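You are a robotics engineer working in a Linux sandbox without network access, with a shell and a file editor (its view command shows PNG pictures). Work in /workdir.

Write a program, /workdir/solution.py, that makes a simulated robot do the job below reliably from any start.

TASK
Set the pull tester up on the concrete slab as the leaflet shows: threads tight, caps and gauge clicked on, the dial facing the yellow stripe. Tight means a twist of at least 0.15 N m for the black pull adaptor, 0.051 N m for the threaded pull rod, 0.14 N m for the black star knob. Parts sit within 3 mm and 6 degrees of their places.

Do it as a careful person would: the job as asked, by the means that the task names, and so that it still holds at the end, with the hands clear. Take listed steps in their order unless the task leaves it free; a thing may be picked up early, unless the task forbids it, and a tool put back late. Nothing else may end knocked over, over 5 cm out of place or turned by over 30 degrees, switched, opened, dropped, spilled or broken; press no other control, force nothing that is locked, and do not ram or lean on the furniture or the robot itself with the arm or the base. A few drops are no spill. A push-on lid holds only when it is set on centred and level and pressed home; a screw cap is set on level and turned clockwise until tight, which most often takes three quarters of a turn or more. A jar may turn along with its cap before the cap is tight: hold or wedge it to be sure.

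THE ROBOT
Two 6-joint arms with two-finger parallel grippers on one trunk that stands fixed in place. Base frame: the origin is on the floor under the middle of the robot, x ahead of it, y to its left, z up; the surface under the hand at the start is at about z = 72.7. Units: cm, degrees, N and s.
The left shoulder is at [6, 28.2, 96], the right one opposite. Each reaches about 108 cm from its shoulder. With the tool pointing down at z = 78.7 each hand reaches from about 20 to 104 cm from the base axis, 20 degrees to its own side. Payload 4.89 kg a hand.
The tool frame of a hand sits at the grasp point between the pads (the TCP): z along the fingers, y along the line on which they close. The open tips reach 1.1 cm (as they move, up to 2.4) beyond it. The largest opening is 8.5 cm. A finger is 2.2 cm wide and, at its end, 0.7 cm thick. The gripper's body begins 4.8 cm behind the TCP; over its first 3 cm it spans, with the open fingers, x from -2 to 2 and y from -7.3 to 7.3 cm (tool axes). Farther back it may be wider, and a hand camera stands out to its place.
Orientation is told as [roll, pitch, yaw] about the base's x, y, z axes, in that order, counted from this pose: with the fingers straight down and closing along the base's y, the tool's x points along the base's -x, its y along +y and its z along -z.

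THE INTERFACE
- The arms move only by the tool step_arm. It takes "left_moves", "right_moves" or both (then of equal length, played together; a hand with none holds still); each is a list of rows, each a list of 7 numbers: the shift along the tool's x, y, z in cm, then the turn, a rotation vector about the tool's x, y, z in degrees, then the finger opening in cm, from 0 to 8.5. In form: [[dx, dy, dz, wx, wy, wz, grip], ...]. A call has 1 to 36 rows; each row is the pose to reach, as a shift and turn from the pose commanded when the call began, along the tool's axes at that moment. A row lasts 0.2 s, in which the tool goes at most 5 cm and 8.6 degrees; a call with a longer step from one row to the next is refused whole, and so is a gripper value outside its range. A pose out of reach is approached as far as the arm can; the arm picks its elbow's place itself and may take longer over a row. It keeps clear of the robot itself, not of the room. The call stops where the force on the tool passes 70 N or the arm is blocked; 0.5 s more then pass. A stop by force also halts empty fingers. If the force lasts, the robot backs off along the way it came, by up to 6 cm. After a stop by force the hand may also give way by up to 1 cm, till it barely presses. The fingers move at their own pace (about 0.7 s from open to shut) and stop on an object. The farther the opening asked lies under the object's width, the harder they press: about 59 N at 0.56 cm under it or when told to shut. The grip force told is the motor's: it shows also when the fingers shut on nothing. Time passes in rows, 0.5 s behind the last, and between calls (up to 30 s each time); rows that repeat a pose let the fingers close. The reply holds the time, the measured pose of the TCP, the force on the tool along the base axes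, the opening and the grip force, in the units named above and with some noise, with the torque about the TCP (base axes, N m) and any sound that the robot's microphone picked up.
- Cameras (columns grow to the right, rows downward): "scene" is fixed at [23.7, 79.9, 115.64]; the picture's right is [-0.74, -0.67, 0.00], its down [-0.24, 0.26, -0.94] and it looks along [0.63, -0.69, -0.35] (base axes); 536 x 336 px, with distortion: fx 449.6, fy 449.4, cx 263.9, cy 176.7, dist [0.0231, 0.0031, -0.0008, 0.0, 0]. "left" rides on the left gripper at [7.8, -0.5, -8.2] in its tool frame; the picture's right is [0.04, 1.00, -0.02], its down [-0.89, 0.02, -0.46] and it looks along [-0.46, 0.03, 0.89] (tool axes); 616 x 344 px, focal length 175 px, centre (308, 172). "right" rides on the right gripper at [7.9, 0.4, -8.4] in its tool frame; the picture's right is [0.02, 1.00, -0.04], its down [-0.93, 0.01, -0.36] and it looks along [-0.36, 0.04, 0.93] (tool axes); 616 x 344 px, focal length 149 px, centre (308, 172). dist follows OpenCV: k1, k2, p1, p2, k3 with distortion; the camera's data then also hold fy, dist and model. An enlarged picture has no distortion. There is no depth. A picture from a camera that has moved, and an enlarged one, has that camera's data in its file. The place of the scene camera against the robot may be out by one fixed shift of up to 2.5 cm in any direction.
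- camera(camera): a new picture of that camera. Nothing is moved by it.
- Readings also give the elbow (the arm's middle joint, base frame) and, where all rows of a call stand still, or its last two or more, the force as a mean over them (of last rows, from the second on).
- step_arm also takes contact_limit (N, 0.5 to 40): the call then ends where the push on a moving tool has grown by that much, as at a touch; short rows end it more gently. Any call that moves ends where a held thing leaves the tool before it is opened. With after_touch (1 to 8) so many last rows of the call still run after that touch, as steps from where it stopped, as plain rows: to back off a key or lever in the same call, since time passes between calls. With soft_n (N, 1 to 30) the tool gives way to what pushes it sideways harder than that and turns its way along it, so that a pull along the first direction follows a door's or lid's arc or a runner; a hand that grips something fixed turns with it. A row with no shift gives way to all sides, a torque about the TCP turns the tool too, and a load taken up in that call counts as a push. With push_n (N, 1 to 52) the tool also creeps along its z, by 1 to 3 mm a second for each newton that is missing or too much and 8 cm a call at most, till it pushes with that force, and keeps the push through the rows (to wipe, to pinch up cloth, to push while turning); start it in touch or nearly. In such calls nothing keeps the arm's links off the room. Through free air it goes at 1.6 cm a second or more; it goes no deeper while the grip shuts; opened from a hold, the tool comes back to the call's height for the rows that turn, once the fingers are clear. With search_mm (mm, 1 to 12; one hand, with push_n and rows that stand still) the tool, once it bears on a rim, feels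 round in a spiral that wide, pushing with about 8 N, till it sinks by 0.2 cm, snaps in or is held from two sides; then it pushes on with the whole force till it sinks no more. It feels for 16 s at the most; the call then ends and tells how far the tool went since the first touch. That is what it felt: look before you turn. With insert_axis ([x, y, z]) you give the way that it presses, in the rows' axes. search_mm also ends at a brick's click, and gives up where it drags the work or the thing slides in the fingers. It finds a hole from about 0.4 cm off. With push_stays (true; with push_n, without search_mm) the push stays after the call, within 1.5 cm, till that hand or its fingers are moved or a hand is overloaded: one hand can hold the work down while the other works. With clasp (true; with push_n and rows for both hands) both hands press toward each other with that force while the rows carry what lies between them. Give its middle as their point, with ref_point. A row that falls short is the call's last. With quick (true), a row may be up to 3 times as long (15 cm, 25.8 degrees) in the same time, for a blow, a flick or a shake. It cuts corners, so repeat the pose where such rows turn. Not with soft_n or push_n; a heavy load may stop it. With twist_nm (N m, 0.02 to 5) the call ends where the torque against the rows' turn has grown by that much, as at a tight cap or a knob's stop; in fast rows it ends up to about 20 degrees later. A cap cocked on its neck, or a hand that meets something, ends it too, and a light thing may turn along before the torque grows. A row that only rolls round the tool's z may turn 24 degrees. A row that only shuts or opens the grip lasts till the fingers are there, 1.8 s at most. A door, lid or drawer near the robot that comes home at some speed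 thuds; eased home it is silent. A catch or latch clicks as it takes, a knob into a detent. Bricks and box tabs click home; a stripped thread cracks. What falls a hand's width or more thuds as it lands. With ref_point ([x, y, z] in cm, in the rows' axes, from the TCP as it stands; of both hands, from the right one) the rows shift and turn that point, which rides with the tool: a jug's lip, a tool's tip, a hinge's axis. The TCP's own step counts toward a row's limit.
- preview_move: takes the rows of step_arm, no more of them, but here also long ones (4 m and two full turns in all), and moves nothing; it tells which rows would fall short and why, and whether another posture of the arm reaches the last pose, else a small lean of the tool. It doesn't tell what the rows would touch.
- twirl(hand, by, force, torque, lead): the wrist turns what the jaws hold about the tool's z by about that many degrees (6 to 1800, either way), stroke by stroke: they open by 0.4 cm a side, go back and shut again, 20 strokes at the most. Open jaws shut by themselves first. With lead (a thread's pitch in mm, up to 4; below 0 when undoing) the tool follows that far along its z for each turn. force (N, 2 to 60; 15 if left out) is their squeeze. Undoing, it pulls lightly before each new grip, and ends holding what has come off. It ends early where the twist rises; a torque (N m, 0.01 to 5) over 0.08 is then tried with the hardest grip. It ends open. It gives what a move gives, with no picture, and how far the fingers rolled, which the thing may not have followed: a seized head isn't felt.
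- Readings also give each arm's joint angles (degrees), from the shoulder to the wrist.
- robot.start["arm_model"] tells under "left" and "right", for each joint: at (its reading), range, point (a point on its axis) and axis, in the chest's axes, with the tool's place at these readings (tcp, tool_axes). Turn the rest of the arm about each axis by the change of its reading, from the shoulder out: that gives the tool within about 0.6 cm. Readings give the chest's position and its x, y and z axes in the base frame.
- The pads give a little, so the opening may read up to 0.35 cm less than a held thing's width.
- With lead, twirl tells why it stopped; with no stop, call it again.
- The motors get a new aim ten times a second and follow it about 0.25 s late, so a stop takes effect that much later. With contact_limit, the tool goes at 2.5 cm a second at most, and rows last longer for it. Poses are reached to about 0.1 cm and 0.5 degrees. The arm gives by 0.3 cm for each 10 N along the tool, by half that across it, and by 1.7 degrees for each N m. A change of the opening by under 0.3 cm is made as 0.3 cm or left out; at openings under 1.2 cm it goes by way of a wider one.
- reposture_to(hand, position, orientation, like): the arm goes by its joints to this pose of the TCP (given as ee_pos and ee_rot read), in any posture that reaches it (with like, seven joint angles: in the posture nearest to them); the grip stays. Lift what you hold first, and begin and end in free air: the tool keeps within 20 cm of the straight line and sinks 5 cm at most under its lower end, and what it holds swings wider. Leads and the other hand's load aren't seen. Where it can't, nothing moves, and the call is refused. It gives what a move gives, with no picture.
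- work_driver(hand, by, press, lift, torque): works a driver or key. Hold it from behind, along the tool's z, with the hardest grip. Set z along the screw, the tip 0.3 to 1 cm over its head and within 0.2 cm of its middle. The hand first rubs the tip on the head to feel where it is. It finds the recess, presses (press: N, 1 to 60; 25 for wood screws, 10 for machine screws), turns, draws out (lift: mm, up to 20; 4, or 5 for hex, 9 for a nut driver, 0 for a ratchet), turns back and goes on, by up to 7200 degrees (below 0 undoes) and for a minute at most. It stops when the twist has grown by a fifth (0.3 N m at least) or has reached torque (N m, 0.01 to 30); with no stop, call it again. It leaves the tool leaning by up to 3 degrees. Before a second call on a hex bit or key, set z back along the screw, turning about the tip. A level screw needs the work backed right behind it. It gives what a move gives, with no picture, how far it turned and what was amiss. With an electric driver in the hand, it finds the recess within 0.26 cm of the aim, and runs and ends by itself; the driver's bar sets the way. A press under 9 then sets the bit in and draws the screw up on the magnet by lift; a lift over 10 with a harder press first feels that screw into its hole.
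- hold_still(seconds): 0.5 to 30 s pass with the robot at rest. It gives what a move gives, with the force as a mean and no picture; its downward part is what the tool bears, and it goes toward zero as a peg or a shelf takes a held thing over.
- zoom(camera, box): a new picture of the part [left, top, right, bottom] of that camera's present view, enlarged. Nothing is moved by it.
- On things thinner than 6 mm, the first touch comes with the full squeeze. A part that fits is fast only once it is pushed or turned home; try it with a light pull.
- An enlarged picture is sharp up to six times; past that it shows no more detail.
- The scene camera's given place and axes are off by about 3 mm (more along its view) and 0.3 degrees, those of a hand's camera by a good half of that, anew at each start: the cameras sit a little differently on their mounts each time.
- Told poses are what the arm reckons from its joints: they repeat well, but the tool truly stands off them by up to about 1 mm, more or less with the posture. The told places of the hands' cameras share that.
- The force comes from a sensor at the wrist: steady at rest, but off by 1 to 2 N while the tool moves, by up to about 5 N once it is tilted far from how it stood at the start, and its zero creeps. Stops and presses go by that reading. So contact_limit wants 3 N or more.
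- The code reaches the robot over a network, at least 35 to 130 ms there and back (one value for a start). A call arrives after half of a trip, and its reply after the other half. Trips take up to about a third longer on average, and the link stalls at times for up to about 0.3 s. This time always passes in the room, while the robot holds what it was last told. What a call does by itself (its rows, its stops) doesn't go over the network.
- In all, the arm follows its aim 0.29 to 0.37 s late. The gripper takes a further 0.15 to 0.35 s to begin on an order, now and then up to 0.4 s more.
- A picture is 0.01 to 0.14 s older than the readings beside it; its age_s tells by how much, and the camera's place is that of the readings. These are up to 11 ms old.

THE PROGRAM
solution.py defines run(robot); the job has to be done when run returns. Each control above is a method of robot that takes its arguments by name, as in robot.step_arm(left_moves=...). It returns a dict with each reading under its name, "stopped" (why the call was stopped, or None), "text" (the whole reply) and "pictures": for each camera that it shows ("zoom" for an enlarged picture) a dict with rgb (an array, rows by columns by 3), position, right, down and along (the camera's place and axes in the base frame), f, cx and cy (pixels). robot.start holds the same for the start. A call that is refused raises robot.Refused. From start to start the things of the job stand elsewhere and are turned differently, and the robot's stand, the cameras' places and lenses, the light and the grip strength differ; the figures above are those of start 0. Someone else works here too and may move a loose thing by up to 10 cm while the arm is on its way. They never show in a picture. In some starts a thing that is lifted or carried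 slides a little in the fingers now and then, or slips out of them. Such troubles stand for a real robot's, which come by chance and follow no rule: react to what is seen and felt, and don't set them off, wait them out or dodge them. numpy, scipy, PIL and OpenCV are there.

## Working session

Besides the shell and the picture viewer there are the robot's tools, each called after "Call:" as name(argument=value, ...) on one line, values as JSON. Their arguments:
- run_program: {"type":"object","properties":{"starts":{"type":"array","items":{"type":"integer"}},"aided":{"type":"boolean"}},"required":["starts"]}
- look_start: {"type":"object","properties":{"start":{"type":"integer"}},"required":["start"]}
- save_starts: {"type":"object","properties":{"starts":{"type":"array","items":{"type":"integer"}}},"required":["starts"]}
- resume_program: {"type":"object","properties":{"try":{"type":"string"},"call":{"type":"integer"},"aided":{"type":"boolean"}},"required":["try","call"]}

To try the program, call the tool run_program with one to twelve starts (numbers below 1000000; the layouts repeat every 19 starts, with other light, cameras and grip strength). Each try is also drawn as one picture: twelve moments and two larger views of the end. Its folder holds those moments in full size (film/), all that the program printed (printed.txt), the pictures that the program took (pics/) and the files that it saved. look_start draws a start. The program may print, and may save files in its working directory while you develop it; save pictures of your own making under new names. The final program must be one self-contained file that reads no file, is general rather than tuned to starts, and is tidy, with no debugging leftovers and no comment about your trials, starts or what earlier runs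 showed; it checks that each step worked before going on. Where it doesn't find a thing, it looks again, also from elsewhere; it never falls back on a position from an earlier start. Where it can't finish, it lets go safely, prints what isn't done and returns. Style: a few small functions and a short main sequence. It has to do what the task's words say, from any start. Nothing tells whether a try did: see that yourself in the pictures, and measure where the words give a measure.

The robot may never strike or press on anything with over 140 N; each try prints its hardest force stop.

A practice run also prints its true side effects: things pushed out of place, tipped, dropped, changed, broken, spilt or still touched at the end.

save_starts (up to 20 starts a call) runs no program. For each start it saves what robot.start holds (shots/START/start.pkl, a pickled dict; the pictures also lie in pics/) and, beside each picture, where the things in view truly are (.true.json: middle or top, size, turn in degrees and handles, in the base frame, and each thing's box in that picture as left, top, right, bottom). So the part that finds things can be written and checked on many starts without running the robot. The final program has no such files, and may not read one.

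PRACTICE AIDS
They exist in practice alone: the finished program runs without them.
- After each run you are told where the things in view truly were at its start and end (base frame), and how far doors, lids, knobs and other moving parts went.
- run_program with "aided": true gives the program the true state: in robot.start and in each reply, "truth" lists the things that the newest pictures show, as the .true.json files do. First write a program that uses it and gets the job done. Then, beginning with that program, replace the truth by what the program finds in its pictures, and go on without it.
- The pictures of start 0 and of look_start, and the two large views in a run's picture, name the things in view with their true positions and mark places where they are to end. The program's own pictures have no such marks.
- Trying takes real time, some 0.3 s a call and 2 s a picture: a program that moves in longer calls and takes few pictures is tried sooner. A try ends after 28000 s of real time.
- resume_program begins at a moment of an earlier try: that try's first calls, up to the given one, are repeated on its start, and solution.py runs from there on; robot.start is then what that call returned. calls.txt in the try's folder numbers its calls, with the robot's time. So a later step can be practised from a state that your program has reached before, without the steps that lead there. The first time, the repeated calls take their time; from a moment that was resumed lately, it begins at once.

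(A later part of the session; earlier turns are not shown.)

```bash
cd /workdir && cat src/f_hand.py src/g_bench.py
```

```text
# ---------------------------------------------------------------- a hand and its arm

STILL = [[0.0] * 6]
HIGH = 107.0
UPPER_ARM, FOREARM, WRIST_SIDE, WRIST_LINK, TOOL_LENGTH = 42.5, 39.2, 13.3, 10.0, 24.2


def tip(gap):
    """How far the fingertips reach beyond the TCP at this opening."""
    return np.sqrt(5.715 ** 2 - (gap / 2 - 0.59) ** 2) - 3.33


class Hand:
    def __init__(self, robot, name):
        self.robot, self.name, self.side = robot, name, 1 if name == "left" else -1
        self.base = np.array([6.0, 42.0 * self.side, 96.0])
        self.home = shift(37, 29 * self.side, 110) @ DOWNWARD
        self.reply, self.opening, self.sounds = robot.start, 8.5, ""
        self.mount, self.aim, self.load = SAME, self.pose, np.zeros((0, 3))
        self.lens = View(robot.start["pictures"][name])
        self.lens.pose = inv(self.pose) @ self.lens.pose

    def read(self, key):
        return np.array(self.reply[f"{self.name}_{key}"])

    @property
    def pose(self):
        roll, pitch, yaw = self.read("ee_rot")
        return shift(*self.read("ee_pos")) @ turn(z=yaw) @ turn(y=pitch) @ turn(x=roll) @ DOWNWARD

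    @property
    def roll(self):
        return self.posture(self.pose)[1]

    def posture(self, pose):
        """For a pose of the tool: the wrist's three corners, from the tool to the forearm, and the tool's roll."""
        x, _, z, tcp = pose[:3].T
        wrist = tcp - TOOL_LENGTH * z
        out = wrist - self.base
        heading = np.arctan2(out[1], out[0]) + self.side * np.arcsin(min(1, WRIST_SIDE / norm(out[:2])))
        across = np.array([-np.sin(heading), np.cos(heading), 0])
        ahead = unit(np.cross(z, across))
        knuckle = wrist - WRIST_LINK * ahead
        corners = np.array([wrist, knuckle, knuckle + WRIST_SIDE * self.side * across])
        return corners, np.degrees(np.arctan2(-ahead @ pose[:3, 1], -ahead @ x))

    def reaches(self, pose):
        corners, roll = self.posture(pose)
        from_other = norm(np.vstack([corners, pose[:3, 3]])[:, :2] - self.home[:2, 3] * (1, -1), axis=1).min()
        return 22 < norm(corners[2] - self.base) < 80.6 and corners[2, 0] > 20 and abs(roll) < 163 and from_other > 21

    def within_reach(self, pose, lean=0.0):
        """The pose, drawn back toward the shoulder and leant outward as far as the arm needs it."""
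        out = unit((pose[:3, 3] - self.base) * (1, 1, 0))
        steps = (shift(*-out * k / 2) @ about(pose[:3, 3], turn(*np.cross(out, UP) * k * lean)) @ pose
                 for k in sorted(range(-30, 70), key=abs))
        return next(filter(self.reaches, steps), pose)

    def spheres(self, pose, opening):
        """Middles and radii of balls that wrap the fingers (their ends first), gripper, camera and forearm."""
        half, end, lens = opening / 2, tip(opening), self.lens.eye
        fingers = [(.55, half + .35, end - .42, .55)] + [(.55, half + .75, end - z, .9) for z in (1.4, 2.5, 3.6)]
        balls = [(x * a, y * b, z, r) for x, y, z, r in fingers for a in (1, -1) for b in (1, -1)]
        links = [(half + 1.7, end - 5.2, 1.7), (3.2 + .6 * half, -4, 1.6), (4.6 + .2 * half, -5.8, 2.4), (2, -6.8, 2.1)]
        balls += [(0, y * b, z, r) for y, z, r in links for b in (1, -1)]
        balls += [(x, 0, -5.6, 1) for x in (-1.2, 0, 1.2)] + [(0, 0, z, 4.5) for z in (-10.8, -15, -19.5)]
        balls += [(*lens + (.6, 0, -1.2), 3.4), (5, 0, -12, 2.5)]
        balls, corners = np.array(balls), self.posture(pose)[0]
        line = corners[2] - self.base
        along = min(UPPER_ARM, (line @ line + UPPER_ARM ** 2 - FOREARM ** 2) / (2 * norm(line)))
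        upward = unit(UP - unit(line) * unit(line)[2])
        elbow = self.base + along * unit(line) + np.sqrt(UPPER_ARM ** 2 - along ** 2) * upward
        arm = np.vstack([corners[:2], (corners[:2] + corners[1:]) / 2, np.linspace(corners[2], elbow, 9)])
        return np.vstack([carry(pose, balls[:, :3]), arm]), np.r_[balls[:, 3], np.full(len(arm), 5.3)]

    def call(self, control, **arguments):
        self.reply = control(**arguments)
        self.aim = self.pose
        self.sounds += "".join(line for line in self.reply["text"].splitlines() if line.startswith("heard"))
        stopped = self.reply["stopped"] or ""
        if "left the tool" in stopped:
            raise Trouble("it slipped out of the fingers")
        return stopped

    def step(self, rows, **options):
        rows = [[*map(float, row), float(self.opening)] for row in rows]
        return self.call(self.robot.step_arm, **{self.name + "_moves": rows}, **options)

    def grip(self, opening):
        self.opening = opening
        self.step(STILL * 3)
        return self.read("finger_gap")

    def push(self, force, rows, **options):
        """Pushes straight down, however the tool leans."""
        return self.step(STILL * rows, push_n=force, insert_axis=[float(v) for v in -self.pose[2, :3]], **options)

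    def spin(self, angle, pace, pitch=0.0, **options):
        """Rolls the tool clockwise, following a thread of this pitch."""
        angles = np.linspace(0, angle, int(np.ceil(abs(angle) / pace + 1e-9)) + 1)[1:]
        return self.step([[0, 0, pitch * a / 360, 0, 0, a] for a in angles], **options)

    def path(self, start, goal, pace):
        """Poses along a straight line, the tool rolling the way that its joint allows."""
        ends = []
        for pose in (start, goal):
            lean, roll = swing(-UP, pose[:3, 2]), self.posture(pose)[1]
            yaw = bearing(-(inv(turn(*lean)) @ pose)[:3, 0])
            ends.append(np.r_[pose[:3, 3], lean, roll + wrap(yaw - roll)])
        way = ends[1] - ends[0]
        count = int(max(norm(way[:3]) / pace, (norm(way[3:6]) + abs(way[6])) / 8)) + 1
        return [shift(*v[:3]) @ turn(*v[3:6]) @ turn(z=v[6]) @ DOWNWARD for v in np.linspace(*ends, count + 1)[1:]]

    def move(self, goal, pace=4.5, **options):
        """Goes straight to the goal. Only a move that is to end at a touch may be stopped; it tells if it was."""
        off = inv(self.aim) @ self.pose
        trust = 0.3 if norm(off[:3, 3]) < 0.17 and norm(turn_of(off)) < 1 else 1
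        start = self.aim @ shift(*trust * off[:3, 3]) @ turn(*trust * turn_of(off))
        poses = self.path(start, goal, pace) + [goal]
        for first in range(0, len(poses), 20):
            steps = [inv(start) @ pose for pose in poses[first:first + 20]]
            if self.step([[*s[:3, 3], *turn_of(s)] for s in steps], **options):
                if options:
                    return True
                raise Trouble(f"the {self.name} arm was stopped on its way")
            start = self.aim = start @ steps[-1]
        return False

    def zoom(self, box):
        picture = self.robot.zoom(camera=self.name, box=[float(v) for v in box])["pictures"]["zoom"]
        return View(picture, self.mount)

    def look(self, point, radius):
        local, size = carry(inv(self.pose), point), self.lens.size
        half = np.clip(radius * self.lens.f / carry(inv(self.lens.pose), local)[2] / size[1], 1 / 12, 0.5) * size
        middle = np.clip(self.lens.project(local), half, size - half)
        return self.zoom([*(middle - half), *(middle + half)])


# ---------------------------------------------------------------- the bench, and getting about on it

class Bench:
    """What is known of the workplace."""

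    def __init__(self, robot):
        self.hands = [Hand(robot, "left"), Hand(robot, "right")]
        self.busy = self.sighted_by = None
        self.size, self.slab, self.board = 1.0, None, None
        self.fixtures = [Thing(Shape([block(200, 200, 0, 200)]), SAME)]  # until it is seen, no way is known to be free
        self.parts, self.ground = [], None

    @property
    def table(self):
        return self.slab.pose[2, 3] - 6 * self.size

    def room(self, *without):
        return Room([thing for thing in self.fixtures + self.parts if thing not in without])

    def tester(self):
        return [self.slab, *filter(self.seated, self.parts)]

    def seated(self, part):
        """Whether a part stands on its seat, though maybe not yet screwed or pressed down."""
        if part.pose is None:
            return False
        off = inv(self.slab.pose @ part.seat) @ part.pose
        return norm(off[:2, 3]) < 0.45 and off[2, 2] > 0.99 and -0.3 < off[2, 3] < part.kind.play * self.size + 0.1


def at_height(pose, z):
    return shift(z=z - pose[2, 3]) @ pose


def route(hand, goal, room):
    """Up, across and down again, as low as the hand and its load stay clear of things."""
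    def least_gap(start, end):
        return min(min(room.gaps(*hand.spheres(pose, hand.opening)).min(),
                       room.gaps(carry(pose, hand.load)).min(initial=9)) for pose in hand.path(start, end, 1.5))

    for rise in range(0, 30, 2):
        z = max(hand.pose[2, 3], goal[2, 3]) + rise
        over_start, over_goal = (hand.within_reach(at_height(pose, z)) for pose in (hand.pose, goal))
        if z >= HIGH or least_gap(over_start, over_goal) > 1.8:
            break
    return over_start, over_goal, goal


def travel(bench, hand, goal, *without):
    """Takes a hand to a pose in free air, once the other hand is out of its way."""
    if bench.busy not in (None, hand):
        travel(bench, bench.busy, bench.busy.home)
    bench.busy = hand
    *corners, goal = route(hand, goal, bench.room(*without))
    for corner in corners:
        if norm(corner - hand.pose) > 0.2 and norm(corner - goal) > 0.01:
            hand.move(corner)
    hand.move(goal)
    if norm(hand.pose - goal) > 0.6:
        raise Trouble(f"the {hand.name} hand fell short of its goal")


# ---------------------------------------------------------------- finding things

ON_LEVEL = np.array([.3, .3, 0, 0, 0, 3, 0])
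ANYHOW = np.array([.3, .3, .3, 3, 3, 3, 0])
UNSIZED = np.array([1, 1, 0, 0, 0, 4, .04])


def survey(bench):
    """Pictures of the table from high above. They go farther out only once the slab shows where the table is."""
    xs, ys, views = np.array([38, 56, 74]), np.array([29, 10, -10, -29]), []
    if bench.slab:
        xs, ys = bench.slab.pose[0, 3] + np.array([-16, -2, 12, 26]), bench.slab.pose[1, 3] + np.array([30, 8, -15, -38])
    for hand, columns in zip(bench.hands, (ys[:2], ys[:1:-1])):
        hand.opening = 8.5
        for x, y in zip([*xs, *xs[::-1]], np.repeat(columns, len(xs))):
            travel(bench, hand, hand.within_reach(shift(x, y, HIGH) @ DOWNWARD, lean=1))
            views.append(hand.zoom(np.tile(hand.lens.size, 2) * (.21, 0, .79, .58)))
    return views


def find_fixture(area, bodies, sizes, rests, period):
    """The pose and size in which a large thing best matches the pictures, and how well."""
    found = []
    for size, rest in product(sizes, rests):
        shape = Shape(bodies, size)
        for pose in area.spots(shape, rest, period, 2):
            views = area.nearest(pose[:3, 3])
            if views:
                pose, quality = fit(views, shape, pose, UNSIZED + np.eye(7)[2] * (len(rests) > 1), reach=0.8)
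                grown = norm(pose[:3, 0])
                found.append((pose @ np.diag([1 / grown] * 3 + [1]), size * grown, quality))
    return max(found, key=lambda entry: entry[2], default=(None, 1, 0))


def measure_slab(bench, hand):
    """Feels the slab's height, corrects the hand's camera on its speckles, and measures it with that camera."""
    slab = bench.slab.pose
    spot = min(carry(slab, list(product((-8, 8), (-4, 4), [0]))), key=lambda point: norm(point - hand.base))
    touch = shift(*spot + tip(0) * UP) @ DOWNWARD
    hand.opening = 0
    travel(bench, hand, shift(z=1.5) @ touch)
    if not hand.move(shift(z=-1.2) @ touch, pace=0.15, contact_limit=3.5):
        raise Trouble("the slab isn't where it seemed to be")
    slab = at_height(slab, hand.pose[2, 3] - tip(0) - 0.06)
    hand.move(shift(z=7) @ touch)
    hand.opening, centre, views = 8.5, slab[:3, 3], []
    for yaw, height, out in ((-100, 7, 3), (-10, 7, 0), (120, 7, 2), (60, 9, 8), (0, 14, 9)):
        pose = shift(*centre) @ turn(z=yaw - 15 * hand.side) @ shift(out, 0, height) @ DOWNWARD
        hand.move(hand.within_reach(pose, lean=1))
        views.append(hand.look(centre, 5.5))
    hand.mount = solve_mount(views, centre)
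    pose = fit(views + [hand.look(centre, 14)], bench.slab.shape, slab, UNSIZED, reach=0.4)[0]
    grown = norm(pose[:3, 0])
    bench.slab.pose = pose @ np.diag([1 / grown] * 3 + [1])
    return bench.size * grown


def sight_slab(bench, hand):
    """Measures anew where the slab stands with all that is on it, since a light push shifts it."""
    things = bench.tester()
    whole = Shape([carry(thing.pose, body) for thing in things for body in thing.shape.bodies])
    motion, quality = fit([hand.look(whole.middle, 12)], whole, SAME, ON_LEVEL, reach=0.5)
    if quality < 0.25:
        raise Trouble("the slab isn't where it was")
    for thing in things:
        thing.pose = motion @ thing.pose
    bench.sighted_by = hand
    return motion


def look_over_slab(bench, hand):
    top = max(carry(thing.pose, thing.shape.points)[:, 2].max() for thing in bench.tester())
    hand.opening = 8.5
    travel(bench, hand, hand.within_reach(shift(*bench.slab.pose[:2, 3] + (4, 0), top + 6) @ DOWNWARD, lean=1))
    return sight_slab(bench, hand)


def find_slab(bench, views):
    area = Area(views, np.array([65, 3, 79]), (42, 36), per_cm=2)
    pose, bench.size, quality = find_fixture(area, SLAB, (.94, 1, 1.06), [shift(z=78), shift(z=79.7)], 360)
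    if quality < 0.3:
        raise Trouble("the slab wasn't found")
    stripe = Shape(SLAB[1:2], bench.size)
    pose = min(pose, pose @ turn(z=180), key=lambda way: colour(views, stripe, way)[2])
    bench.slab = Thing(Shape(SLAB, bench.size), pose)
    bench.fixtures = [bench.slab]


def find_surroundings(bench, views):
    """The table, the parts board, and the leaflet that stands behind the slab."""
    centre, level = np.r_[bench.slab.pose[:2, 3], bench.table], shift(z=bench.table)
    bench.fixtures.append(Thing(Shape([block(200, 200, -9, 0)]), level))
    pose = find_fixture(Area(views, centre, (35, 55), per_cm=3), BOARD, [bench.size], [level], 360)[0]
    bench.board = Thing(Shape(BOARD, bench.size), pose)
    area = Area(views, centre + (26, 15, 0), (20, 44), per_cm=3)
    pose, size, _ = find_fixture(area, LEAFLET, np.arange(.93, 1.08, .024), [level @ turn(z=-102)], 24)
    bench.fixtures += [bench.board, Thing(Shape(LEAFLET + LEAFLET_PROP, size * 1.04), pose)]


def resting(shape, rest, z):
    pose = turn(y=rest[1]) @ turn(x=rest[0])
    return shift(z=z - carry(pose, shape.points)[:, 2].min()) @ pose


def guesses(bench, area, part, rests, levels):
    """Poses in which a part might be: in a holder of the board, or lying on whatever is there."""
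    for place in part.kind.holders:
        yield bench.board.pose @ shift(*np.multiply(place, bench.size))
    floor = bench.room(part, *(other for other in bench.parts if not bench.seated(other)))
    for rest, level in product(rests, levels):
        period = part.kind.period if rest in (FLAT, OVER) else 360
        for pose in area.spots(part.shape, resting(part.shape, rest, level), period, 4):
            yield shift(z=floor.top(*carry(pose, part.shape.points.mean(0))[:2]) - level) @ pose


def refine(views, shape, pose):
    """Fits a shape near a guess, trying it in all turns about the vertical."""
    pose = fit(views, shape, pose, ON_LEVEL)[0]
    spins = [about(pose[:3, 3], turn(z=yaw)) @ pose for yaw in range(0, 360, 3)]
    turned = best_pose(views, shape.outline(pose, pose[:3, 3] + 99 * UP), spins)
    return max((fit(views, shape, guess, ON_LEVEL) for guess in (pose, turned)), key=lambda result: result[1])


def judge(views, part, pose):
    """Refines a guess, and scores it by its edges and its colour."""
    pose, quality = refine(views, part.shape, pose)
    leeway = np.add((.55, .15, .15), .3 * abs(part.kind.colour[1]))
    return pose, quality - np.maximum(abs(colour(views, part.shape, pose) - part.kind.colour) - leeway, 0).sum()


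def search(bench, area, part, rests, levels):
    """Sets a part's pose to the best match that no other part has a claim on, or to None."""
    others = [other for other in bench.parts if other is not part and other.pose is not None]
    part.pose, best = None, 0.36
    for pose in list(guesses(bench, area, part, rests, levels)):
        middle = carry(pose, part.shape.middle)
        views = area.nearest(middle)
        if views and all(norm(other.middle - middle) > 1.7 for other in others):
            pose, score = judge(views, part, pose)
            if score > best:
                part.pose, best = pose, score
    return best


def look_around(bench, part, point):
    """Seeks a part that was moved or has fallen, in any posture, in new pictures taken around a point."""
    hand = min(bench.hands, key=lambda hand: norm(hand.base - point))
    centre, views = np.r_[point[:2], bench.table], []
    hand.opening = 8.5
    for x, y in ((-3, -7), (11, -7), (11, 7), (-3, 7)):
        place = np.clip(centre[:2] + (x, y), (30, min(centre[1], -33)), 200)
        travel(bench, hand, hand.within_reach(shift(*place, HIGH) @ DOWNWARD, lean=1))
        views.append(hand.look(centre, 15))
    levels = bench.table + bench.size * np.array([0, .9, 6, 7.2])
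    search(bench, Area(views, centre, (16, 22)), part, part.kind.rests, levels)


def list_parts(size):
    return [Thing(Shape(KINDS[name].bodies, size), None, name, KINDS[name],
                  shift(*np.multiply(place, size)) @ turn(z=-90 * (name in FACING_STRIPE))) for name, *place in SEATS]


def take_stock(bench):
    """Finds the slab, its surroundings and the parts."""
    for hand in bench.hands:
        hand.move(at_height(hand.pose, HIGH))
        hand.move(hand.home)
    find_slab(bench, survey(bench))
    bench.size = np.mean([measure_slab(bench, hand) for hand in reversed(bench.hands)])
    bench.slab.shape = Shape(SLAB, bench.size)
    views = survey(bench)
    find_surroundings(bench, views)
    bench.parts = list_parts(bench.size)
    area = Area(views, np.array([65, 0, bench.table]), (48, 66))
    for part in sorted(bench.parts, key=lambda part: -part.shape.radius):
        search(bench, area, part, [] if part.kind.holders else part.kind.rests[:1],
               [bench.table, bench.table + .9 * bench.size])
    places = np.array([part.middle[:2] for part in bench.parts if part.pose is not None])
    bench.ground = ConvexHull(places).equations
    beyond = Shape([block(100, 100, 0, 200)])
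    bench.fixtures += [Thing(beyond, shift(100 + places[:, 0].max() + 18)),
                       Thing(beyond, shift(60, min(places[:, 1].min(), -33) - 119.5))]
```

```bash
cd /workdir && cat src/h_handle.py src/i_job.py
```

```text
# ---------------------------------------------------------------- choosing a grip

SPARE = 1.6  # how much wider than a part the fingers open


@dataclass
class Plan:
    hand: Hand
    grasp: np.ndarray  # the tool's pose in the part's axes
    width: float
    goal: np.ndarray   # the part's pose at the end


def rise_over(part, pose, tool):
    """How far the tool has to rise for the fingertips to be clear above the part."""
    return max(2.5, carry(pose, part.shape.points)[:, 2].max() + 3.5 - tool[2, 3])


def strain(hand, tool, opening, room, rise):
    """How awkward a pose of the tool is: infinite where the arm can't take it or would touch something."""
    lean = np.degrees(np.arccos(np.clip(-tool[2, 2], -1, 1)))
    if lean > 68 or not (hand.reaches(tool) and hand.reaches(shift(z=rise) @ tool)):
        return np.inf
    gaps = room.gaps(*hand.spheres(tool @ shift(z=tip(opening - SPARE) - tip(opening)), opening))
    corners, roll = hand.posture(tool)
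    cramped = 8 * max(0, 0.45 - gaps[4:].min()) + 4 * max(0, 2 - gaps[16:].min())
    return np.inf if gaps.min() < 0 else lean + abs(roll) / 20 + norm(corners[2] - hand.base) / 8 + cramped


def grasps(part, size):
    """Ways to hold a part, each with its width and a cost: the tool's lean, and how shallow the grip is."""
    found = []
    for (rank, (x, z, yaw, width)), flip, tilt, depth in product(
            enumerate(part.kind.grips), (0, 180), range(-180, 180, 10), (1.4, .88, .65, .45, .25, .08)):
        grasp = (shift(x * size, 0, z * size) @ turn(z=yaw + flip) @ turn(y=tilt)
                 @ shift(z=tip(width * size) - depth * size) @ DOWNWARD)
        if flip == 0 or x or part.kind.period == 360:
            found.append((6 * rank - 12 * np.log(depth / 1.4), grasp, width * size))
    return found


def choose(bench, part, goals, room, play=0.0, mouth=1.0):
    """The easiest plan to take a part to one of the goals, or None."""
    def easiest(hand, poses, space, lift, least_rise):
        tools = [shift(z=lift) @ pose @ grasp for pose in poses]
        costs = [strain(hand, tool, width + SPARE, space, max(least_rise, rise_over(part, pose, tool)))
                 if tool[2, 2] < -0.37 else np.inf for pose, tool in zip(poses, tools)]
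        return min(costs), poses[np.argmin(costs)]

    def lean(poses, grasp):
        return np.degrees(np.arccos(min(1, -(poses @ grasp)[:, 2, 2].min())))

    starts = np.array([part.pose @ turn(z=spin) for spin in range(0, 360, part.kind.period)])
    goals, with_part, without = np.array(goals), Room(room + [part]), Room(room)
    options = [(cost + lean(starts, grasp) + lean(goals, grasp), cost, grasp, width)
               for cost, grasp, width in grasps(part, bench.size) if max(lean(starts, grasp), lean(goals, grasp)) < 68]
    best, plan = np.inf, None
    for (least, cost, grasp, width), hand in product(sorted(options, key=lambda option: option[0]), bench.hands):
        if least + 10 > best:
            break
        taking, start = easiest(hand, starts, with_part, 0, 0)
        taking += 25 * max(0, -(start @ grasp)[2, 0])
        if cost + taking < best:
            setting, goal = easiest(hand, goals, without, play, mouth + 1 - play)
            if cost + taking + setting < best:
                spin = inv(part.pose) @ start
                best, plan = cost + taking + setting, Plan(hand, spin @ grasp, width, goal @ inv(spin))
    return plan


def plan_seating(bench, part, room):
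    kind = part.kind
    goals = [bench.slab.pose @ part.seat @ turn(z=spin) for spin in range(0, 360, kind.spin)]
    return choose(bench, part, goals, room, 0.8 * bench.size * (kind.holders is PEGS), kind.mouth * bench.size)


def free_spots(bench, part):
    """Roomy places on the table among the parts, first those that both hands reach."""
    spots = level_grid([65, 0, bench.table], (45, 60), 0.5).reshape(-1, 3)
    spots = spots[(spots[:, :2] @ bench.ground[:, :2].T + bench.ground[:, 2]).max(1) < 0]
    things = [thing for thing in [bench.slab, *bench.fixtures[2:], *bench.parts] if thing is not part]
    gaps = Room(things).gaps(spots + 0.5 * UP)
    reach = [sum(hand.reaches(shift(*spot + 9 * UP) @ DOWNWARD) for hand in bench.hands) for spot in spots]
    worth = np.minimum(gaps, 11) + 4 * np.array(reach) - norm(spots - part.middle, axis=1) / 15
    worth[gaps < part.shape.radius + 1.5] = -np.inf
    for _ in range(3):
        if worth.max() > -np.inf:
            spot = spots[np.argmax(worth)]
            worth[norm(spots - spot, axis=1) < 15] = -np.inf
            yield spot


def plan_relay(bench, part, room):
    """A plan that sets a part down where it is easier to take, and nearer to upright if it has toppled."""
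    rests = [resting(part.shape, rest, 0) for rest in part.kind.rests]
    for rest, spot in product(rests, list(free_spots(bench, part))):
        if rest[2, 2] > part.pose[2, 2] - 0.3:
            plan = choose(bench, part, [shift(*spot) @ turn(z=yaw) @ rest for yaw in range(0, 360, 20)], room)
            if plan:
                return plan
    raise Trouble("neither hand has a way to take it")


# ---------------------------------------------------------------- taking a part and setting it down

def shows_dial(view, shape, pose):
    """Which of the gauge's faces is turned to the camera, and whether it has the dial's black hub in it."""
    side = np.sign(carry(inv(pose), view.eye)[0])
    face = pose @ shift(side * shape.points[:, 0].max()) @ turn(y=90)
    grey = sample(view.rgb, view.project(carry(face, level_grid([0, 0, 0], 0.7, 20)))).mean(-1)
    return side, np.percentile(grey, 2) < 0.6 * np.median(grey)


def inspect(hand, part):
    """Measures a part's pose from close by."""
    views, shape = [hand.look(part.middle, 1.3 * part.shape.radius + 0.6)], part.shape
    pose, quality = refine(views, shape, part.pose)
    for margin, guess, freedom in ((.04, pose, ANYHOW * (1, 1, .02, 1, 1, 1, 0)),
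                                   (.08, pose @ about(shape.middle, turn(x=180)), ON_LEVEL)):
        other, score = fit(views, shape, guess, freedom)
        if score > quality + margin:
            pose, quality = other, score
    if quality < 0.33:
        raise Trouble("it isn't where it was")
    if part.name == "gauge":
        side, dial = shows_dial(views[0], shape, pose)
        pose = pose if dial == (side > 0) else pose @ turn(z=180)
    alike = [pose @ turn(z=spin) for spin in range(0, 360, 1 if part.kind.period == 15 else part.kind.period)]
    part.pose = min(alike, key=lambda other: norm(other - part.pose))


def view_in_hand(hand, part, held):
    view = hand.look(carry(hand.pose @ held, part.shape.middle), part.shape.radius + 1.2)
    view.pose = inv(hand.pose) @ view.pose
    return view


def take(bench, part, plan):
    """Grips a part and lifts it clear. Gives its pose in the tool's axes, as reckoned and as the camera sees it."""
    hand, expected = plan.hand, part.pose
    hand.opening = plan.width + SPARE
    hover = shift(z=rise_over(part, part.pose, part.pose @ plan.grasp))
    travel(bench, hand, hover @ part.pose @ plan.grasp)
    inspect(hand, part)
    if norm(part.pose - expected) > 0.6:
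        return None
    tool = part.pose @ plan.grasp
    hand.move(hover @ tool)
    if hand.move(tool, pace=0.4, contact_limit=6) and hand.pose[2, 3] - tool[2, 3] > 0.2:
        raise Trouble("something is in the fingers' way")
    if not -0.4 < hand.grip(0) - plan.width < 0.16 * plan.width + 0.1:
        hand.grip(plan.width + SPARE)
        raise Trouble("the fingers didn't close on it")
    off = inv(hand.pose) @ tool
    held = shift(off[0, 3], 0, off[2, 3]) @ turn(y=turn_of(off)[1]) @ inv(plan.grasp)
    seen = fit([view_in_hand(hand, part, held)], part.shape, held, ANYHOW / 5, reach=0.12)[0]
    hand.load = carry(held, part.shape.points[::8])
    hand.move(hover @ tool, pace=0.7)
    return held, seen


def slide_in_hand(hand, part, seen):
    """How a held part has slid and tipped between the pads since it was seen, in the tool's axes."""
    view, shape = view_in_hand(hand, part, seen), part.shape
    down = unit(-hand.pose[2, :3] * (1, 0, 1))
    slides = [shift(*down * far) @ about(UP, turn(y=tipped)) @ seen
              for far in np.arange(-0.3, 1.6, 0.07) for tipped in np.arange(-30, 31, 1.5)]
    pose = best_pose([view], shape.outline(seen, view.eye), slides)
    pose, quality = fit([view], shape, pose, np.array([.01, .01, .1, .1, 1, .1, 0]), reach=0.12)
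    stayed = fit([view], shape, seen, ANYHOW / 300, reach=0.05)[1]
    if max(quality, stayed) < 0.2:
        raise Trouble("it isn't in the fingers as it was")
    return pose @ inv(seen) if quality > stayed + 0.1 else SAME


def lower(hand, goal, play):
    """Lowers a held part, feeling for the opening wherever it meets a rim. Tells if it came to bear near the goal."""
    for _ in range(4):
        touched = hand.move(shift(z=-0.6) @ goal, pace=0.2, contact_limit=3.5)
        touch = hand.pose
        if touch[2, 3] - goal[2, 3] < play:
            return touched
        hand.push(8, 3, search_mm=4)
        went = (hand.pose - touch)[:3, 3]
        if went[2] > -0.1:
            break
        goal = shift(*went[:2]) @ goal
        hand.move(shift(z=0.1) @ hand.pose)
    return False


def release(hand, part):
    """Lets go of a part and draws the fingers up off it."""
    hand.grip(min(8.5, hand.read("finger_gap") + SPARE))
    hand.load = hand.load[:0]
    hand.move(hand.within_reach(shift(z=rise_over(part, part.pose, hand.pose)) @ hand.pose), pace=1.5)


def shift_part(bench, part, plan, to_seat):
    """Takes a part to its seat, or to a place on the table. The hand still holds it at the end."""
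    hand, kind, goal = plan.hand, part.kind, plan.goal
    if to_seat and bench.sighted_by is not hand:
        goal = look_over_slab(bench, hand) @ goal
    taken = take(bench, part, plan)
    if taken is None:
        return False
    held, seen = taken
    mouth, play = (kind.mouth * bench.size, kind.play * bench.size) if to_seat else (0.5, 1.5)
    travel(bench, hand, hand.within_reach(shift(z=mouth + 2.2) @ goal @ inv(held)), part)
    for _ in range(3):
        now = slide_in_hand(hand, part, seen) @ held
        hand.move(shift(z=mouth + 0.5) @ goal @ inv(now), pace=1)
        if lower(hand, goal @ inv(now), play):
            part.pose = hand.pose @ now
            return True
        hand.move(hand.within_reach(at_height(hand.pose, (goal @ inv(now))[2, 3] + mouth + 1.5)), pace=0.7)
    raise Trouble("it doesn't go onto its seat")


# ---------------------------------------------------------------- making parts fast

def come_over(bench, part, tools, opening):
    """Brings the hand that can best take one of these upright poses to just above the part. Gives both."""
    room = bench.room(part)
    options = [(strain(hand, tool, opening, room, rise_over(part, part.pose, tool) - .5) + 8 * (hand is not bench.busy),
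                hand, tool) for hand in bench.hands for tool in tools]
    cost, hand, tool = min(options, key=lambda option: option[0])
    if cost == np.inf:
        raise Trouble("neither hand reaches it from above")
    hand.opening, hover = opening, shift(z=rise_over(part, part.pose, tool) - 0.5)
    travel(bench, hand, hover @ tool)
    tool = sight_slab(bench, hand) @ tool
    hand.move(hover @ tool)
    return hand, tool


def on_axis(bench, part):
    """A seated part's pose, trued up to its seat's axis."""
    seat = bench.slab.pose @ part.seat
    return shift(*seat[:2, 3], part.pose[2, 3]) @ turn(z=bearing(part.pose[:3, 0]))


def tighten(hand, twist):
    """Turns on by single degrees with the hardest grip. Tells if the wrist came to feel this twist."""
    hand.grip(hand.read("finger_gap") + 0.6)
    zero = hand.read("wrist_torque")[2]
    hand.grip(0)
    for _ in range(60):
        hand.spin(0.4, 1)
        if hand.read("wrist_torque")[2] - zero > twist:
            return True
    return False


def screw_down(bench, part):
    """Turns a part clockwise, stroke by stroke and so gently that the slab stays, until it is tight."""
    hand, kind, pitch = bench.busy, part.kind, 0.18 * bench.size
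    _, z, _, width = np.multiply(kind.grips[0], bench.size)
    if len(hand.load) and (hand.pose[2, 2] > -0.9997 or norm((hand.pose - part.pose)[:2, 3]) > 0.2):
        release(hand, part)
    if not len(hand.load):
        grasp = shift(z=z + tip(width) - 0.65 * bench.size) @ DOWNWARD
        tools = [on_axis(bench, part) @ turn(z=spin) @ grasp for spin in range(0, 360, kind.period)]
        hand, tool = come_over(bench, part, tools, width + SPARE)
        hand.move(tool, pace=0.4, contact_limit=6)
    hand.load, place, tight = hand.load[:0], hand.pose[:3, 3], False
    for _ in range(24):
        stroke = np.clip(hand.roll + 110, 10, 178)
        hand.grip(width - 0.15)
        tight = hand.spin(stroke, 5, pitch, twist_nm=kind.twist / 2) and tighten(hand, kind.twist)
        if tight:
            break
        place[2] = hand.pose[2, 3]
        hand.grip(1.16 * width + 0.7)
        hand.spin(-60 * ((105 - hand.roll) // 60), 20)
        hand.move(shift(*place) @ turn(z=hand.read("ee_rot")[2]) @ DOWNWARD)
    part.pose = bench.slab.pose @ part.seat
    release(hand, part)
    if not tight:
        raise Trouble("its thread didn't come tight")


def face_stripe(bench, gauge):
    """Takes the gauge by its faces and turns it in its socket until the dial faces the stripe."""
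    width = 2.2 * bench.size
    grasp = shift(z=tip(width)) @ DOWNWARD
    for _ in range(3):
        wanted = wrap(bearing((bench.slab.pose @ gauge.seat)[:3, 0]) - bearing(gauge.pose[:3, 0]))
        if abs(wanted) < 1.5:
            return
        tools = [on_axis(bench, gauge) @ turn(z=side) @ grasp for side in (90, -90)]
        hand, tool = come_over(bench, gauge, tools, width + SPARE)
        hand.move(tool, pace=0.4, contact_limit=6)
        hand.grip(width - 0.3)
        roll = hand.posture(tool)[1]
        swivel = about(tool[:3, 3], turn(z=np.clip(roll + wanted, -160, 160) - roll))
        hand.move(swivel @ tool)
        gauge.pose = swivel @ gauge.pose
        release(hand, gauge)


def press_home(bench, part):
    """Presses on a part with the shut fingertips, harder and harder, until it is heard to click."""
    top = carry(bench.slab.pose @ part.seat, part.shape.points[:, 2].max() * UP)
    tools = [shift(*top + tip(0) * UP) @ turn(z=bearing(bench.slab.pose[:3, 0]) + yaw) @ DOWNWARD for yaw in (0, 180)]
    hand, tool = come_over(bench, part, tools, 0)
    hand.grip(0)
    hand.move(shift(z=-0.3) @ tool, pace=0.2, contact_limit=4)
    for force in (22, 38, 52, 52):
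        hand.push(force, 6)
        if clicked(bench):
            break
    hand.move(shift(z=1) @ tool, pace=0.5)
    hand.opening = 7
    hand.move(hand.within_reach(shift(z=2.5) @ tool))
    if not clicked(bench):
        raise Trouble("it didn't click")


def clicked(bench):
    return any(sound in hand.sounds for hand in bench.hands for sound in ("snap", "click"))


# ---------------------------------------------------------------- the job

def confirm(bench, part):
    """Looks whether a part sits in its place."""
    hand, shape = bench.busy, part.shape
    sight_slab(bench, hand)
    seat = bench.slab.pose @ part.seat
    view = hand.look(carry(seat, shape.middle), shape.radius + 1)
    spins = range(0, 60, 10) if part.kind.period in (36, 60) else [0]
    pose, quality = max((fit([view], shape, seat @ turn(z=spin), np.array([.01, .01, .1, 0, 0, 3, 0]))
                         for spin in spins), key=lambda result: result[1])
    part.pose = pose
    if quality < 0.25 or norm((pose - seat)[:3, 3]) > 0.3:
        raise Trouble("it doesn't sit in its place")
    return quality


def fetch_early(bench):
    """Brings parts nearer that will be out of reach once the tester stands in the way."""
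    for index, part in enumerate(bench.parts):
        built = [Thing(other.shape, bench.slab.pose @ other.seat) for other in bench.parts[:index]]
        if part.pose is not None and not plan_seating(bench, part, bench.fixtures + built + bench.parts[index + 1:]):
            room = [thing for thing in bench.fixtures + bench.parts if thing is not part]
            if shift_part(bench, part, plan_relay(bench, part, room), to_seat=False):
                release(bench.busy, part)


def install(bench, part):
    room = [thing for thing in bench.fixtures + bench.parts if thing is not part]
    for hand in bench.hands:
        hand.sounds = ""
    for _ in range(6):
        if bench.seated(part):
            break
        plan = plan_seating(bench, part, room)
        if plan:
            shift_part(bench, part, plan, to_seat=True)
        elif shift_part(bench, part, plan_relay(bench, part, room), to_seat=False):
            release(bench.busy, part)
    if part.kind.twist:
        screw_down(bench, part)
    elif len(bench.busy.load):
        release(bench.busy, part)
    if part.name == "gauge":
        face_stripe(bench, part)
    if part.kind.clicks:
        press_home(bench, part)
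    confirm(bench, part)


def persist(bench, part):
    for _ in range(3):
        try:
            return install(bench, part)
        except Trouble as trouble:
            print(f"The {part.name}: {trouble}.")
            hand = bench.busy
            point = hand.pose[:3, 3]
            hand.load = hand.load[:0]
            hand.grip(min(8.5, hand.read("finger_gap") + SPARE))
            look_around(bench, part, point)
            if part.pose is None:
                break
    raise Trouble(f"the {part.name} isn't in place")


def run(robot):
    bench = Bench(robot)
    take_stock(bench)
    fetch_early(bench)
    for part in bench.parts:
        persist(bench, part)
    travel(bench, bench.busy, bench.busy.home)
```

```bash
cd /workdir && cat build.py ed.py dev/trace.py devlib.py truthlib.py lg.sh sm.sh; ls dev runs
```

```text
"""build.py [final] [stop=N] [resume=TRY:STEP] [extra=file]"""
import sys,glob,pickle,base64,zlib
A=dict(a.split('=') if '=' in a else (a,1) for a in sys.argv[1:])
s=''.join(open(f).read() for f in sorted(glob.glob('/workdir/src/*.py')))
if 'final' not in A:
    R=None; n=0
    if 'resume' in A:
        t,i=A['resume'].split(':'); n,S=pickle.load(open(f'/workdir/runs/{t}/state{i}.pkl','rb')); R=base64.b64encode(zlib.compress(pickle.dumps((-1 if i=='S' else int(i),S)))); print('resume',t,'call',n)
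    s+=f"\nSTOP_AT={A.get('stop',99)}\nRESUME={R!r}\nCALL0={n}\n"+open('/workdir/dev/trace.py').read()
    if 'extra' in A: s+=open(A['extra']).read()
compile(s,'solution.py','exec'); open('/workdir/solution.py','w').write(s)
import glob
def sub(a,b):
    hits=[f for f in glob.glob('/workdir/src/*.py')+['/workdir/dev/trace.py'] if a in open(f).read()]
    assert len(hits)==1 and open(hits[0]).read().count(a)==1,(a,hits)
    s=open(hits[0]).read(); open(hits[0],'w').write(s.replace(a,b))
def redef(name,text):
    """replace top-level def/class `name` by text"""
    import re
    for f in glob.glob('/workdir/src/*.py'):
        s=open(f).read(); m=re.search(rf'^(def|class) {name}\b.*?(?=^\n\n\S|\n\n\Z|\Z)',s,re.S|re.M)
        if m:
            rest=s[m.end():].lstrip('\n'); new=text.strip('\n')
            open(f,'w').write(s[:m.start()]+(new+'\n\n\n' if new else '')+rest); return
    raise KeyError(name)


# ================= dev only
import sys,pickle,time,base64,zlib,traceback
np.set_printoptions(suppress=True,linewidth=200,precision=2)
DEV={'n':0,'t':0,'truth':{},'bench':None}
class Proxy:
    def __init__(s,r): s.r=r; s.start=r.start; s.Refused=r.Refused; note(r.start)
    def __getattr__(s,k):
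        def f(**a):
            r=getattr(s.r,k)(**a); DEV['n']+=1; note(r)
            if k not in('zoom','camera','preview_move'):
                h=a.get('hand') or ('left' if 'left_moves' in a else 'right')
                ex=[l[:100] for l in r['text'].split('\n') if not l.startswith(('left_','right_','chest','time'))]
                o={x:(np.round(v,2).tolist() if x!='hand' else '') for x,v in a.items() if 'moves' not in x and x not in('hand','insert_axis')}
                print(f"      . {DEV['n']} {r['time']} {h[0]} {o or ''}",r[h+'_ee_pos'],r[h+'_ee_rot'],'F',r[h+'_ft_force'],'g',r[h+'_finger_gap'],r[h+'_grip_force'],*ex)
            return r
        return f
def note(r):
    DEV['t']=r.get('time',DEV['t'])
    fresh={}
    for t in r.get('truth') or []: fresh.setdefault(t['name'].split()[-1],[]).append(t)
    for k,v in fresh.items(): DEV['truth'][k]=v+[dict(t,old=1) for t in DEV['truth'].get(k,[]) if all(norm(np.subtract(t['centre'],u['centre']))>1 for u in v)][:1]
def ps(P): return 'None' if P is None else f"{P[:3,3]} yaw {bearing(P[:3,0]):.1f} tilt {np.degrees(np.arccos(np.clip(P[2,2],-1,1))):.1f}"
def versus(part,pose=None):
    pose=part.pose if pose is None else pose; ts=DEV['truth'].get(part.name.split()[-1])
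    if not ts: return ''
    if pose is None: return 'TRUE '+str([(t['centre'],t['tilt']) for t in ts])
    m=carry(pose,part.shape.middle); t=min(ts,key=lambda t:norm(m-t['centre'])); return f"err {m-t['centre']} true tilt {t['tilt']}"+(' (old)' if t.get('old') else '')
def state(b):
    return dict(size=b.size,busy=b.busy and b.busy.name,ground=b.ground,hands=[(h.mount,h.aim,h.opening) for h in b.hands],
                fixtures=[(t.shape.made,t.pose) for t in b.fixtures],board=b.fixtures.index(b.board),parts=[p.pose for p in b.parts])
_si=Shape.__init__
def _shape(s,bodies,size=1.0): _si(s,bodies,size); s.made=(bodies,size)
Shape.__init__=_shape
def trace(name,say,before=None):
    if name not in globals(): return
    f=globals()[name]
    def g(*a,**k):
        if before: before(*a,**k)
        t=time.process_time()
        try: r=f(*a,**k)
        except Trouble as e: print(f"  {name} !! {e} [{DEV['n']}] fits",np.array(DEV.get('q',[])[-3:])); raise
        x=say(r,*a,**k)
        if x is not None: print(f"  {name} [{DEV['n']} t={DEV['t']:.0f} cpu={time.process_time()-t:.1f}]",x)
        return r
    globals()[name]=g
def _mark(bench,part,*a,**k):
    i=bench.parts.index(part); print(f"== {i} {part.name} call {DEV['n']} t={DEV['t']}"); pickle.dump((DEV['n'],state(bench)),open(f'state{i}.pkl','wb')); sys.stdout.flush()
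    if i>=STOP_AT: raise SystemExit
def _plan(r,bench,part,*a): return f"{part.name} "+('None' if r is None else f"{r.hand.name} grasp {r.grasp[:3,3]} pick {ps(part.pose@r.grasp@DOWNWARD)} put {ps(r.goal@r.grasp@DOWNWARD)}")
trace('fit',lambda r,*a,**k:DEV.setdefault('q',[]).append(r[1]))
trace('find_fixture',lambda r,*a:f"{ps(r[0])} size {r[1]:.3f} q {r[2]:.2f}")
trace('measure_slab',lambda r,b,h:f"{h.name} {ps(b.slab.pose)} size {r:.4f} mount {h.mount[:3,3]} {turn_of(h.mount)} true {[(t['centre'],t['yaw'],round(t['size'][0]/24,4),round(t['foot_top_z'][0]+t['size'][0]/4,2)) for t in DEV['truth'].get('slab',[])]}")
trace('search',lambda r,b,a,p,*x,**k:f"{p.name} q {r:.2f} {ps(p.pose)} {versus(p)}")
trace('plan_seating',_plan); trace('plan_relay',_plan)
trace('inspect',lambda r,h,p:f"{p.name} q {np.array(DEV['q'][-3:])} {ps(p.pose)} {versus(p)}")
trace('slide_in_hand',lambda r,h,p,seen:f"{p.name} q {np.array(DEV['q'][-3:])} {'SLID' if r is not SAME else ''} {carry(r@seen,p.shape.middle)-carry(seen,p.shape.middle)} {turn_of(r)} {versus(p,h.pose@r@seen)}")
trace('lower',lambda r,h,g,*a,**k:f"{r} off {(h.pose-g)[:3,3]}")
trace('confirm',lambda r,b,p:f"{p.name} q {r:.2f} off {ps(inv(b.slab.pose@p.seat)@p.pose)} {versus(p)} {[h.sounds for h in b.hands]}")
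trace('sight_slab',lambda r,b,h,*a:f"{h.name} q {DEV['q'][-1]:.2f} moved {(b.slab.pose-inv(r)@b.slab.pose)[:2,3]} {turn_of(r)[2]:.2f} err {[(b.slab.pose[:2,3]-t['centre'][:2],round(bearing(b.slab.pose[:3,0])-t['yaw'],1)) for t in DEV['truth'].get('slab',[])[:1]]}".replace('array','').replace('np.float64',''))
trace('tighten',lambda r,h,t:f"{r} {h.read('wrist_torque')}")
def _stock(r,b): pickle.dump((DEV['n'],state(b)),open('stateS.pkl','wb')); pickle.dump(DEV['truth'],open('truth.pkl','wb')); return None if STOP_AT>=0 else sys.exit()
trace('take_stock',_stock)
trace('persist',lambda *a,**k:None,_mark)
if RESUME:
    def take_stock(b):
        i,S=pickle.loads(zlib.decompress(base64.b64decode(RESUME)))
        b.size=S['size']; b.ground=S['ground']; b.fixtures=[Thing(Shape(*m),p) for m,p in S['fixtures']]; b.slab=b.fixtures[0]; b.board=b.fixtures[S['board']]
        for h,(m,sl,o) in zip(b.hands,S['hands']):
            h.mount,h.aim,h.opening=m,sl,o
            if h.name==S['busy']: b.busy=h
        b.parts=list_parts(b.size)
        for p,q in zip(b.parts,S['parts']): p.pose=q
        f=persist; globals()['persist']=lambda b,p,*a,**k: f(b,p,*a,**k) if b.parts.index(p)>=i else True
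    if pickle.loads(zlib.decompress(base64.b64decode(RESUME)))[0]>=0: fetch_early=lambda b:None
_run=run
def run(robot):
    so=sys.stdout; sys.stdout=open('log.txt','w'); msg='done'
    try:
        robot=Proxy(robot)
        if RESUME:
            pics={n:robot.r.camera(camera=n)['pictures'][n] for n in('left','right')}
            robot.start=dict(robot.r.hold_still(seconds=0.5),pictures=pics); DEV['n']=CALL0+3
        _run(robot)
    except SystemExit: msg='stop'
    except Exception as e: traceback.print_exc(file=sys.stdout); msg='EXC '+repr(e)[:100]
    finally: print('END',msg); sys.stdout.close(); sys.stdout=so
import json,pickle,time,glob,sys
import numpy as np
from PIL import Image
from sheet import sheet
np.set_printoptions(suppress=True,linewidth=170,precision=3)
def pic(path):
    d=json.load(open(path+'.json')); d={k:np.array(v) if isinstance(v,list) else v for k,v in d.items()}
    d['rgb']=np.array(Image.open(path+'.png').convert('RGB')); return d
import cv2
def overlay(v,P,crop=None,gain=1.0,size=300):
    uv=v.project(P); 
    if crop is None:
        im=np.uint8(np.clip(v.rgb*gain,0,255)); q=uv
    else:
        c=(uv.min(0)+uv.max(0))/2; h=np.ptp(uv,axis=0).max()*crop/2+4; k=size/2/h
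        A=np.array([[k,0,size/2-k*c[0]],[0,k,size/2-k*c[1]]]); im=cv2.warpAffine(np.uint8(np.clip(v.rgb*gain,0,255)),A,(size,size),flags=cv2.INTER_CUBIC); q=uv*k+A[:,2]
    im=np.ascontiguousarray(im)
    for u in q:
        if abs(u).max()<5000: cv2.circle(im,(int(round(u[0]*8)),int(round(u[1]*8))),6,(0,255,0),-1,cv2.LINE_AA,3)
    return im
def source():
    g={}; exec(''.join(open(f).read() for f in sorted(glob.glob('/workdir/src/*.py'))),g); return g
def zooms(run):
    """call number -> picture path"""
    calls=[int(l.split()[0]) for l in open(f'/workdir/runs/{run}/calls.txt') if l.split()[-1]=='zoom']
    files=sorted(glob.glob(f'/workdir/runs/{run}/pics/*_zoom.png'),key=lambda f:int(f.split('/')[-1].split('_')[0]))
    return dict(zip(calls[len(calls)-len(files):],[f[:-4] for f in files]))
def bench_of(g,run,i='S'):
    n,S=pickle.load(open(f'/workdir/runs/{run}/state{i}.pkl','rb')); st=int(run.split('start')[1])
    class R: start=pickle.load(open(f'/workdir/shots/{st%38}/start.pkl','rb'))
    b=g['Bench'](R); b.size=S['size']; b.ground=S['ground']; b.fixtures=[g['Thing'](g['Shape'](*m),p) for m,p in S['fixtures']]; b.slab=b.fixtures[0]; b.board=b.fixtures[S['board']]
    for h,(m,a,o) in zip(b.hands,S['hands']):
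        h.mount,h.opening=m,o
        if h.name==S['busy']: b.busy=h
    b.parts=g['list_parts'](b.size)
    for p,q in zip(b.parts,S['parts']): p.pose=q
    b.call=n; return b
def view_of(g,b,run,call):
    side=[l.split()[3] for l in open(f'/workdir/runs/{run}/log.txt') if l.startswith('      . ') and int(l.split()[1])<call][-1]
    return g['View'](pic(zooms(run)[call]),b.hands[side=='r'].mount)
import json,pickle
def things(s):
    T={}
    for c in ['scene','left','right']:
        d=json.load(open(f'/workdir/shots/{s}/pics/000_{c}.true.json'))
        for t in d['things']:
            T[(t['name'],tuple(t['centre']))]=t
    return [T[k] for k in sorted(T)]
def start(s): return pickle.load(open(f'/workdir/shots/{s}/start.pkl','rb'))
#!/bin/bash
# lg.sh RUN FROM TO : log between two call numbers
awk -v a=$2 -v b=$3 '/^      \. /{n=$2} n>=a && n<=b' /workdir/runs/$1/log.txt | sed -E "s/(left|right) joints allow a turn[^]]*\]//; s/stopped in row ([0-9]+) \((left|right) hand\): the force on the tool changed.*/TOUCH/; s/; the commanded.*//; s/^      \. //; s/, /,/g" | cut -c1-${4:-190}
#!/bin/bash
# sm.sh RUN [FROMPART] [width]: log without the calls
awk -v p="== ${2:-0} " 'index($0,p)==1{f=1} f' /workdir/runs/$1/log.txt | grep -v '^      \. \|^    [ a-z~]\|^  File\|^Traceback' | sed -E 's/ t=[0-9]+ cpu=[0-9.]+//; s/ +/ /g; s/\[ /[/g; s/ \]/]/g; s/ true tilt/ tt/' | cut -c1-${3:-170}
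dev:
base0.py
core.py
det.py
exp.py
exp_common.py
trace.py
vis.py
x1.py
x2.py
x3.py
xh.py

runs:
002_start0
003_start0
004_start0
006_start2
007_start0
007_start11
007_start2
008_start2
009_start0
009_start1
009_start11
009_start12
009_start2
009_start3
009_start4
009_start5
009_start6
009_start7
009_start8
009_start9
010_start2
011_start2
012_start3
013_start0
013_start1
013_start11
013_start5
014_start5
015_start5
016_start10
016_start11
017_start1
017_start16
017_start17
017_start3
017_start6
017_start7
018_start16
019_start1
019_start16
019_start3
019_start6
```

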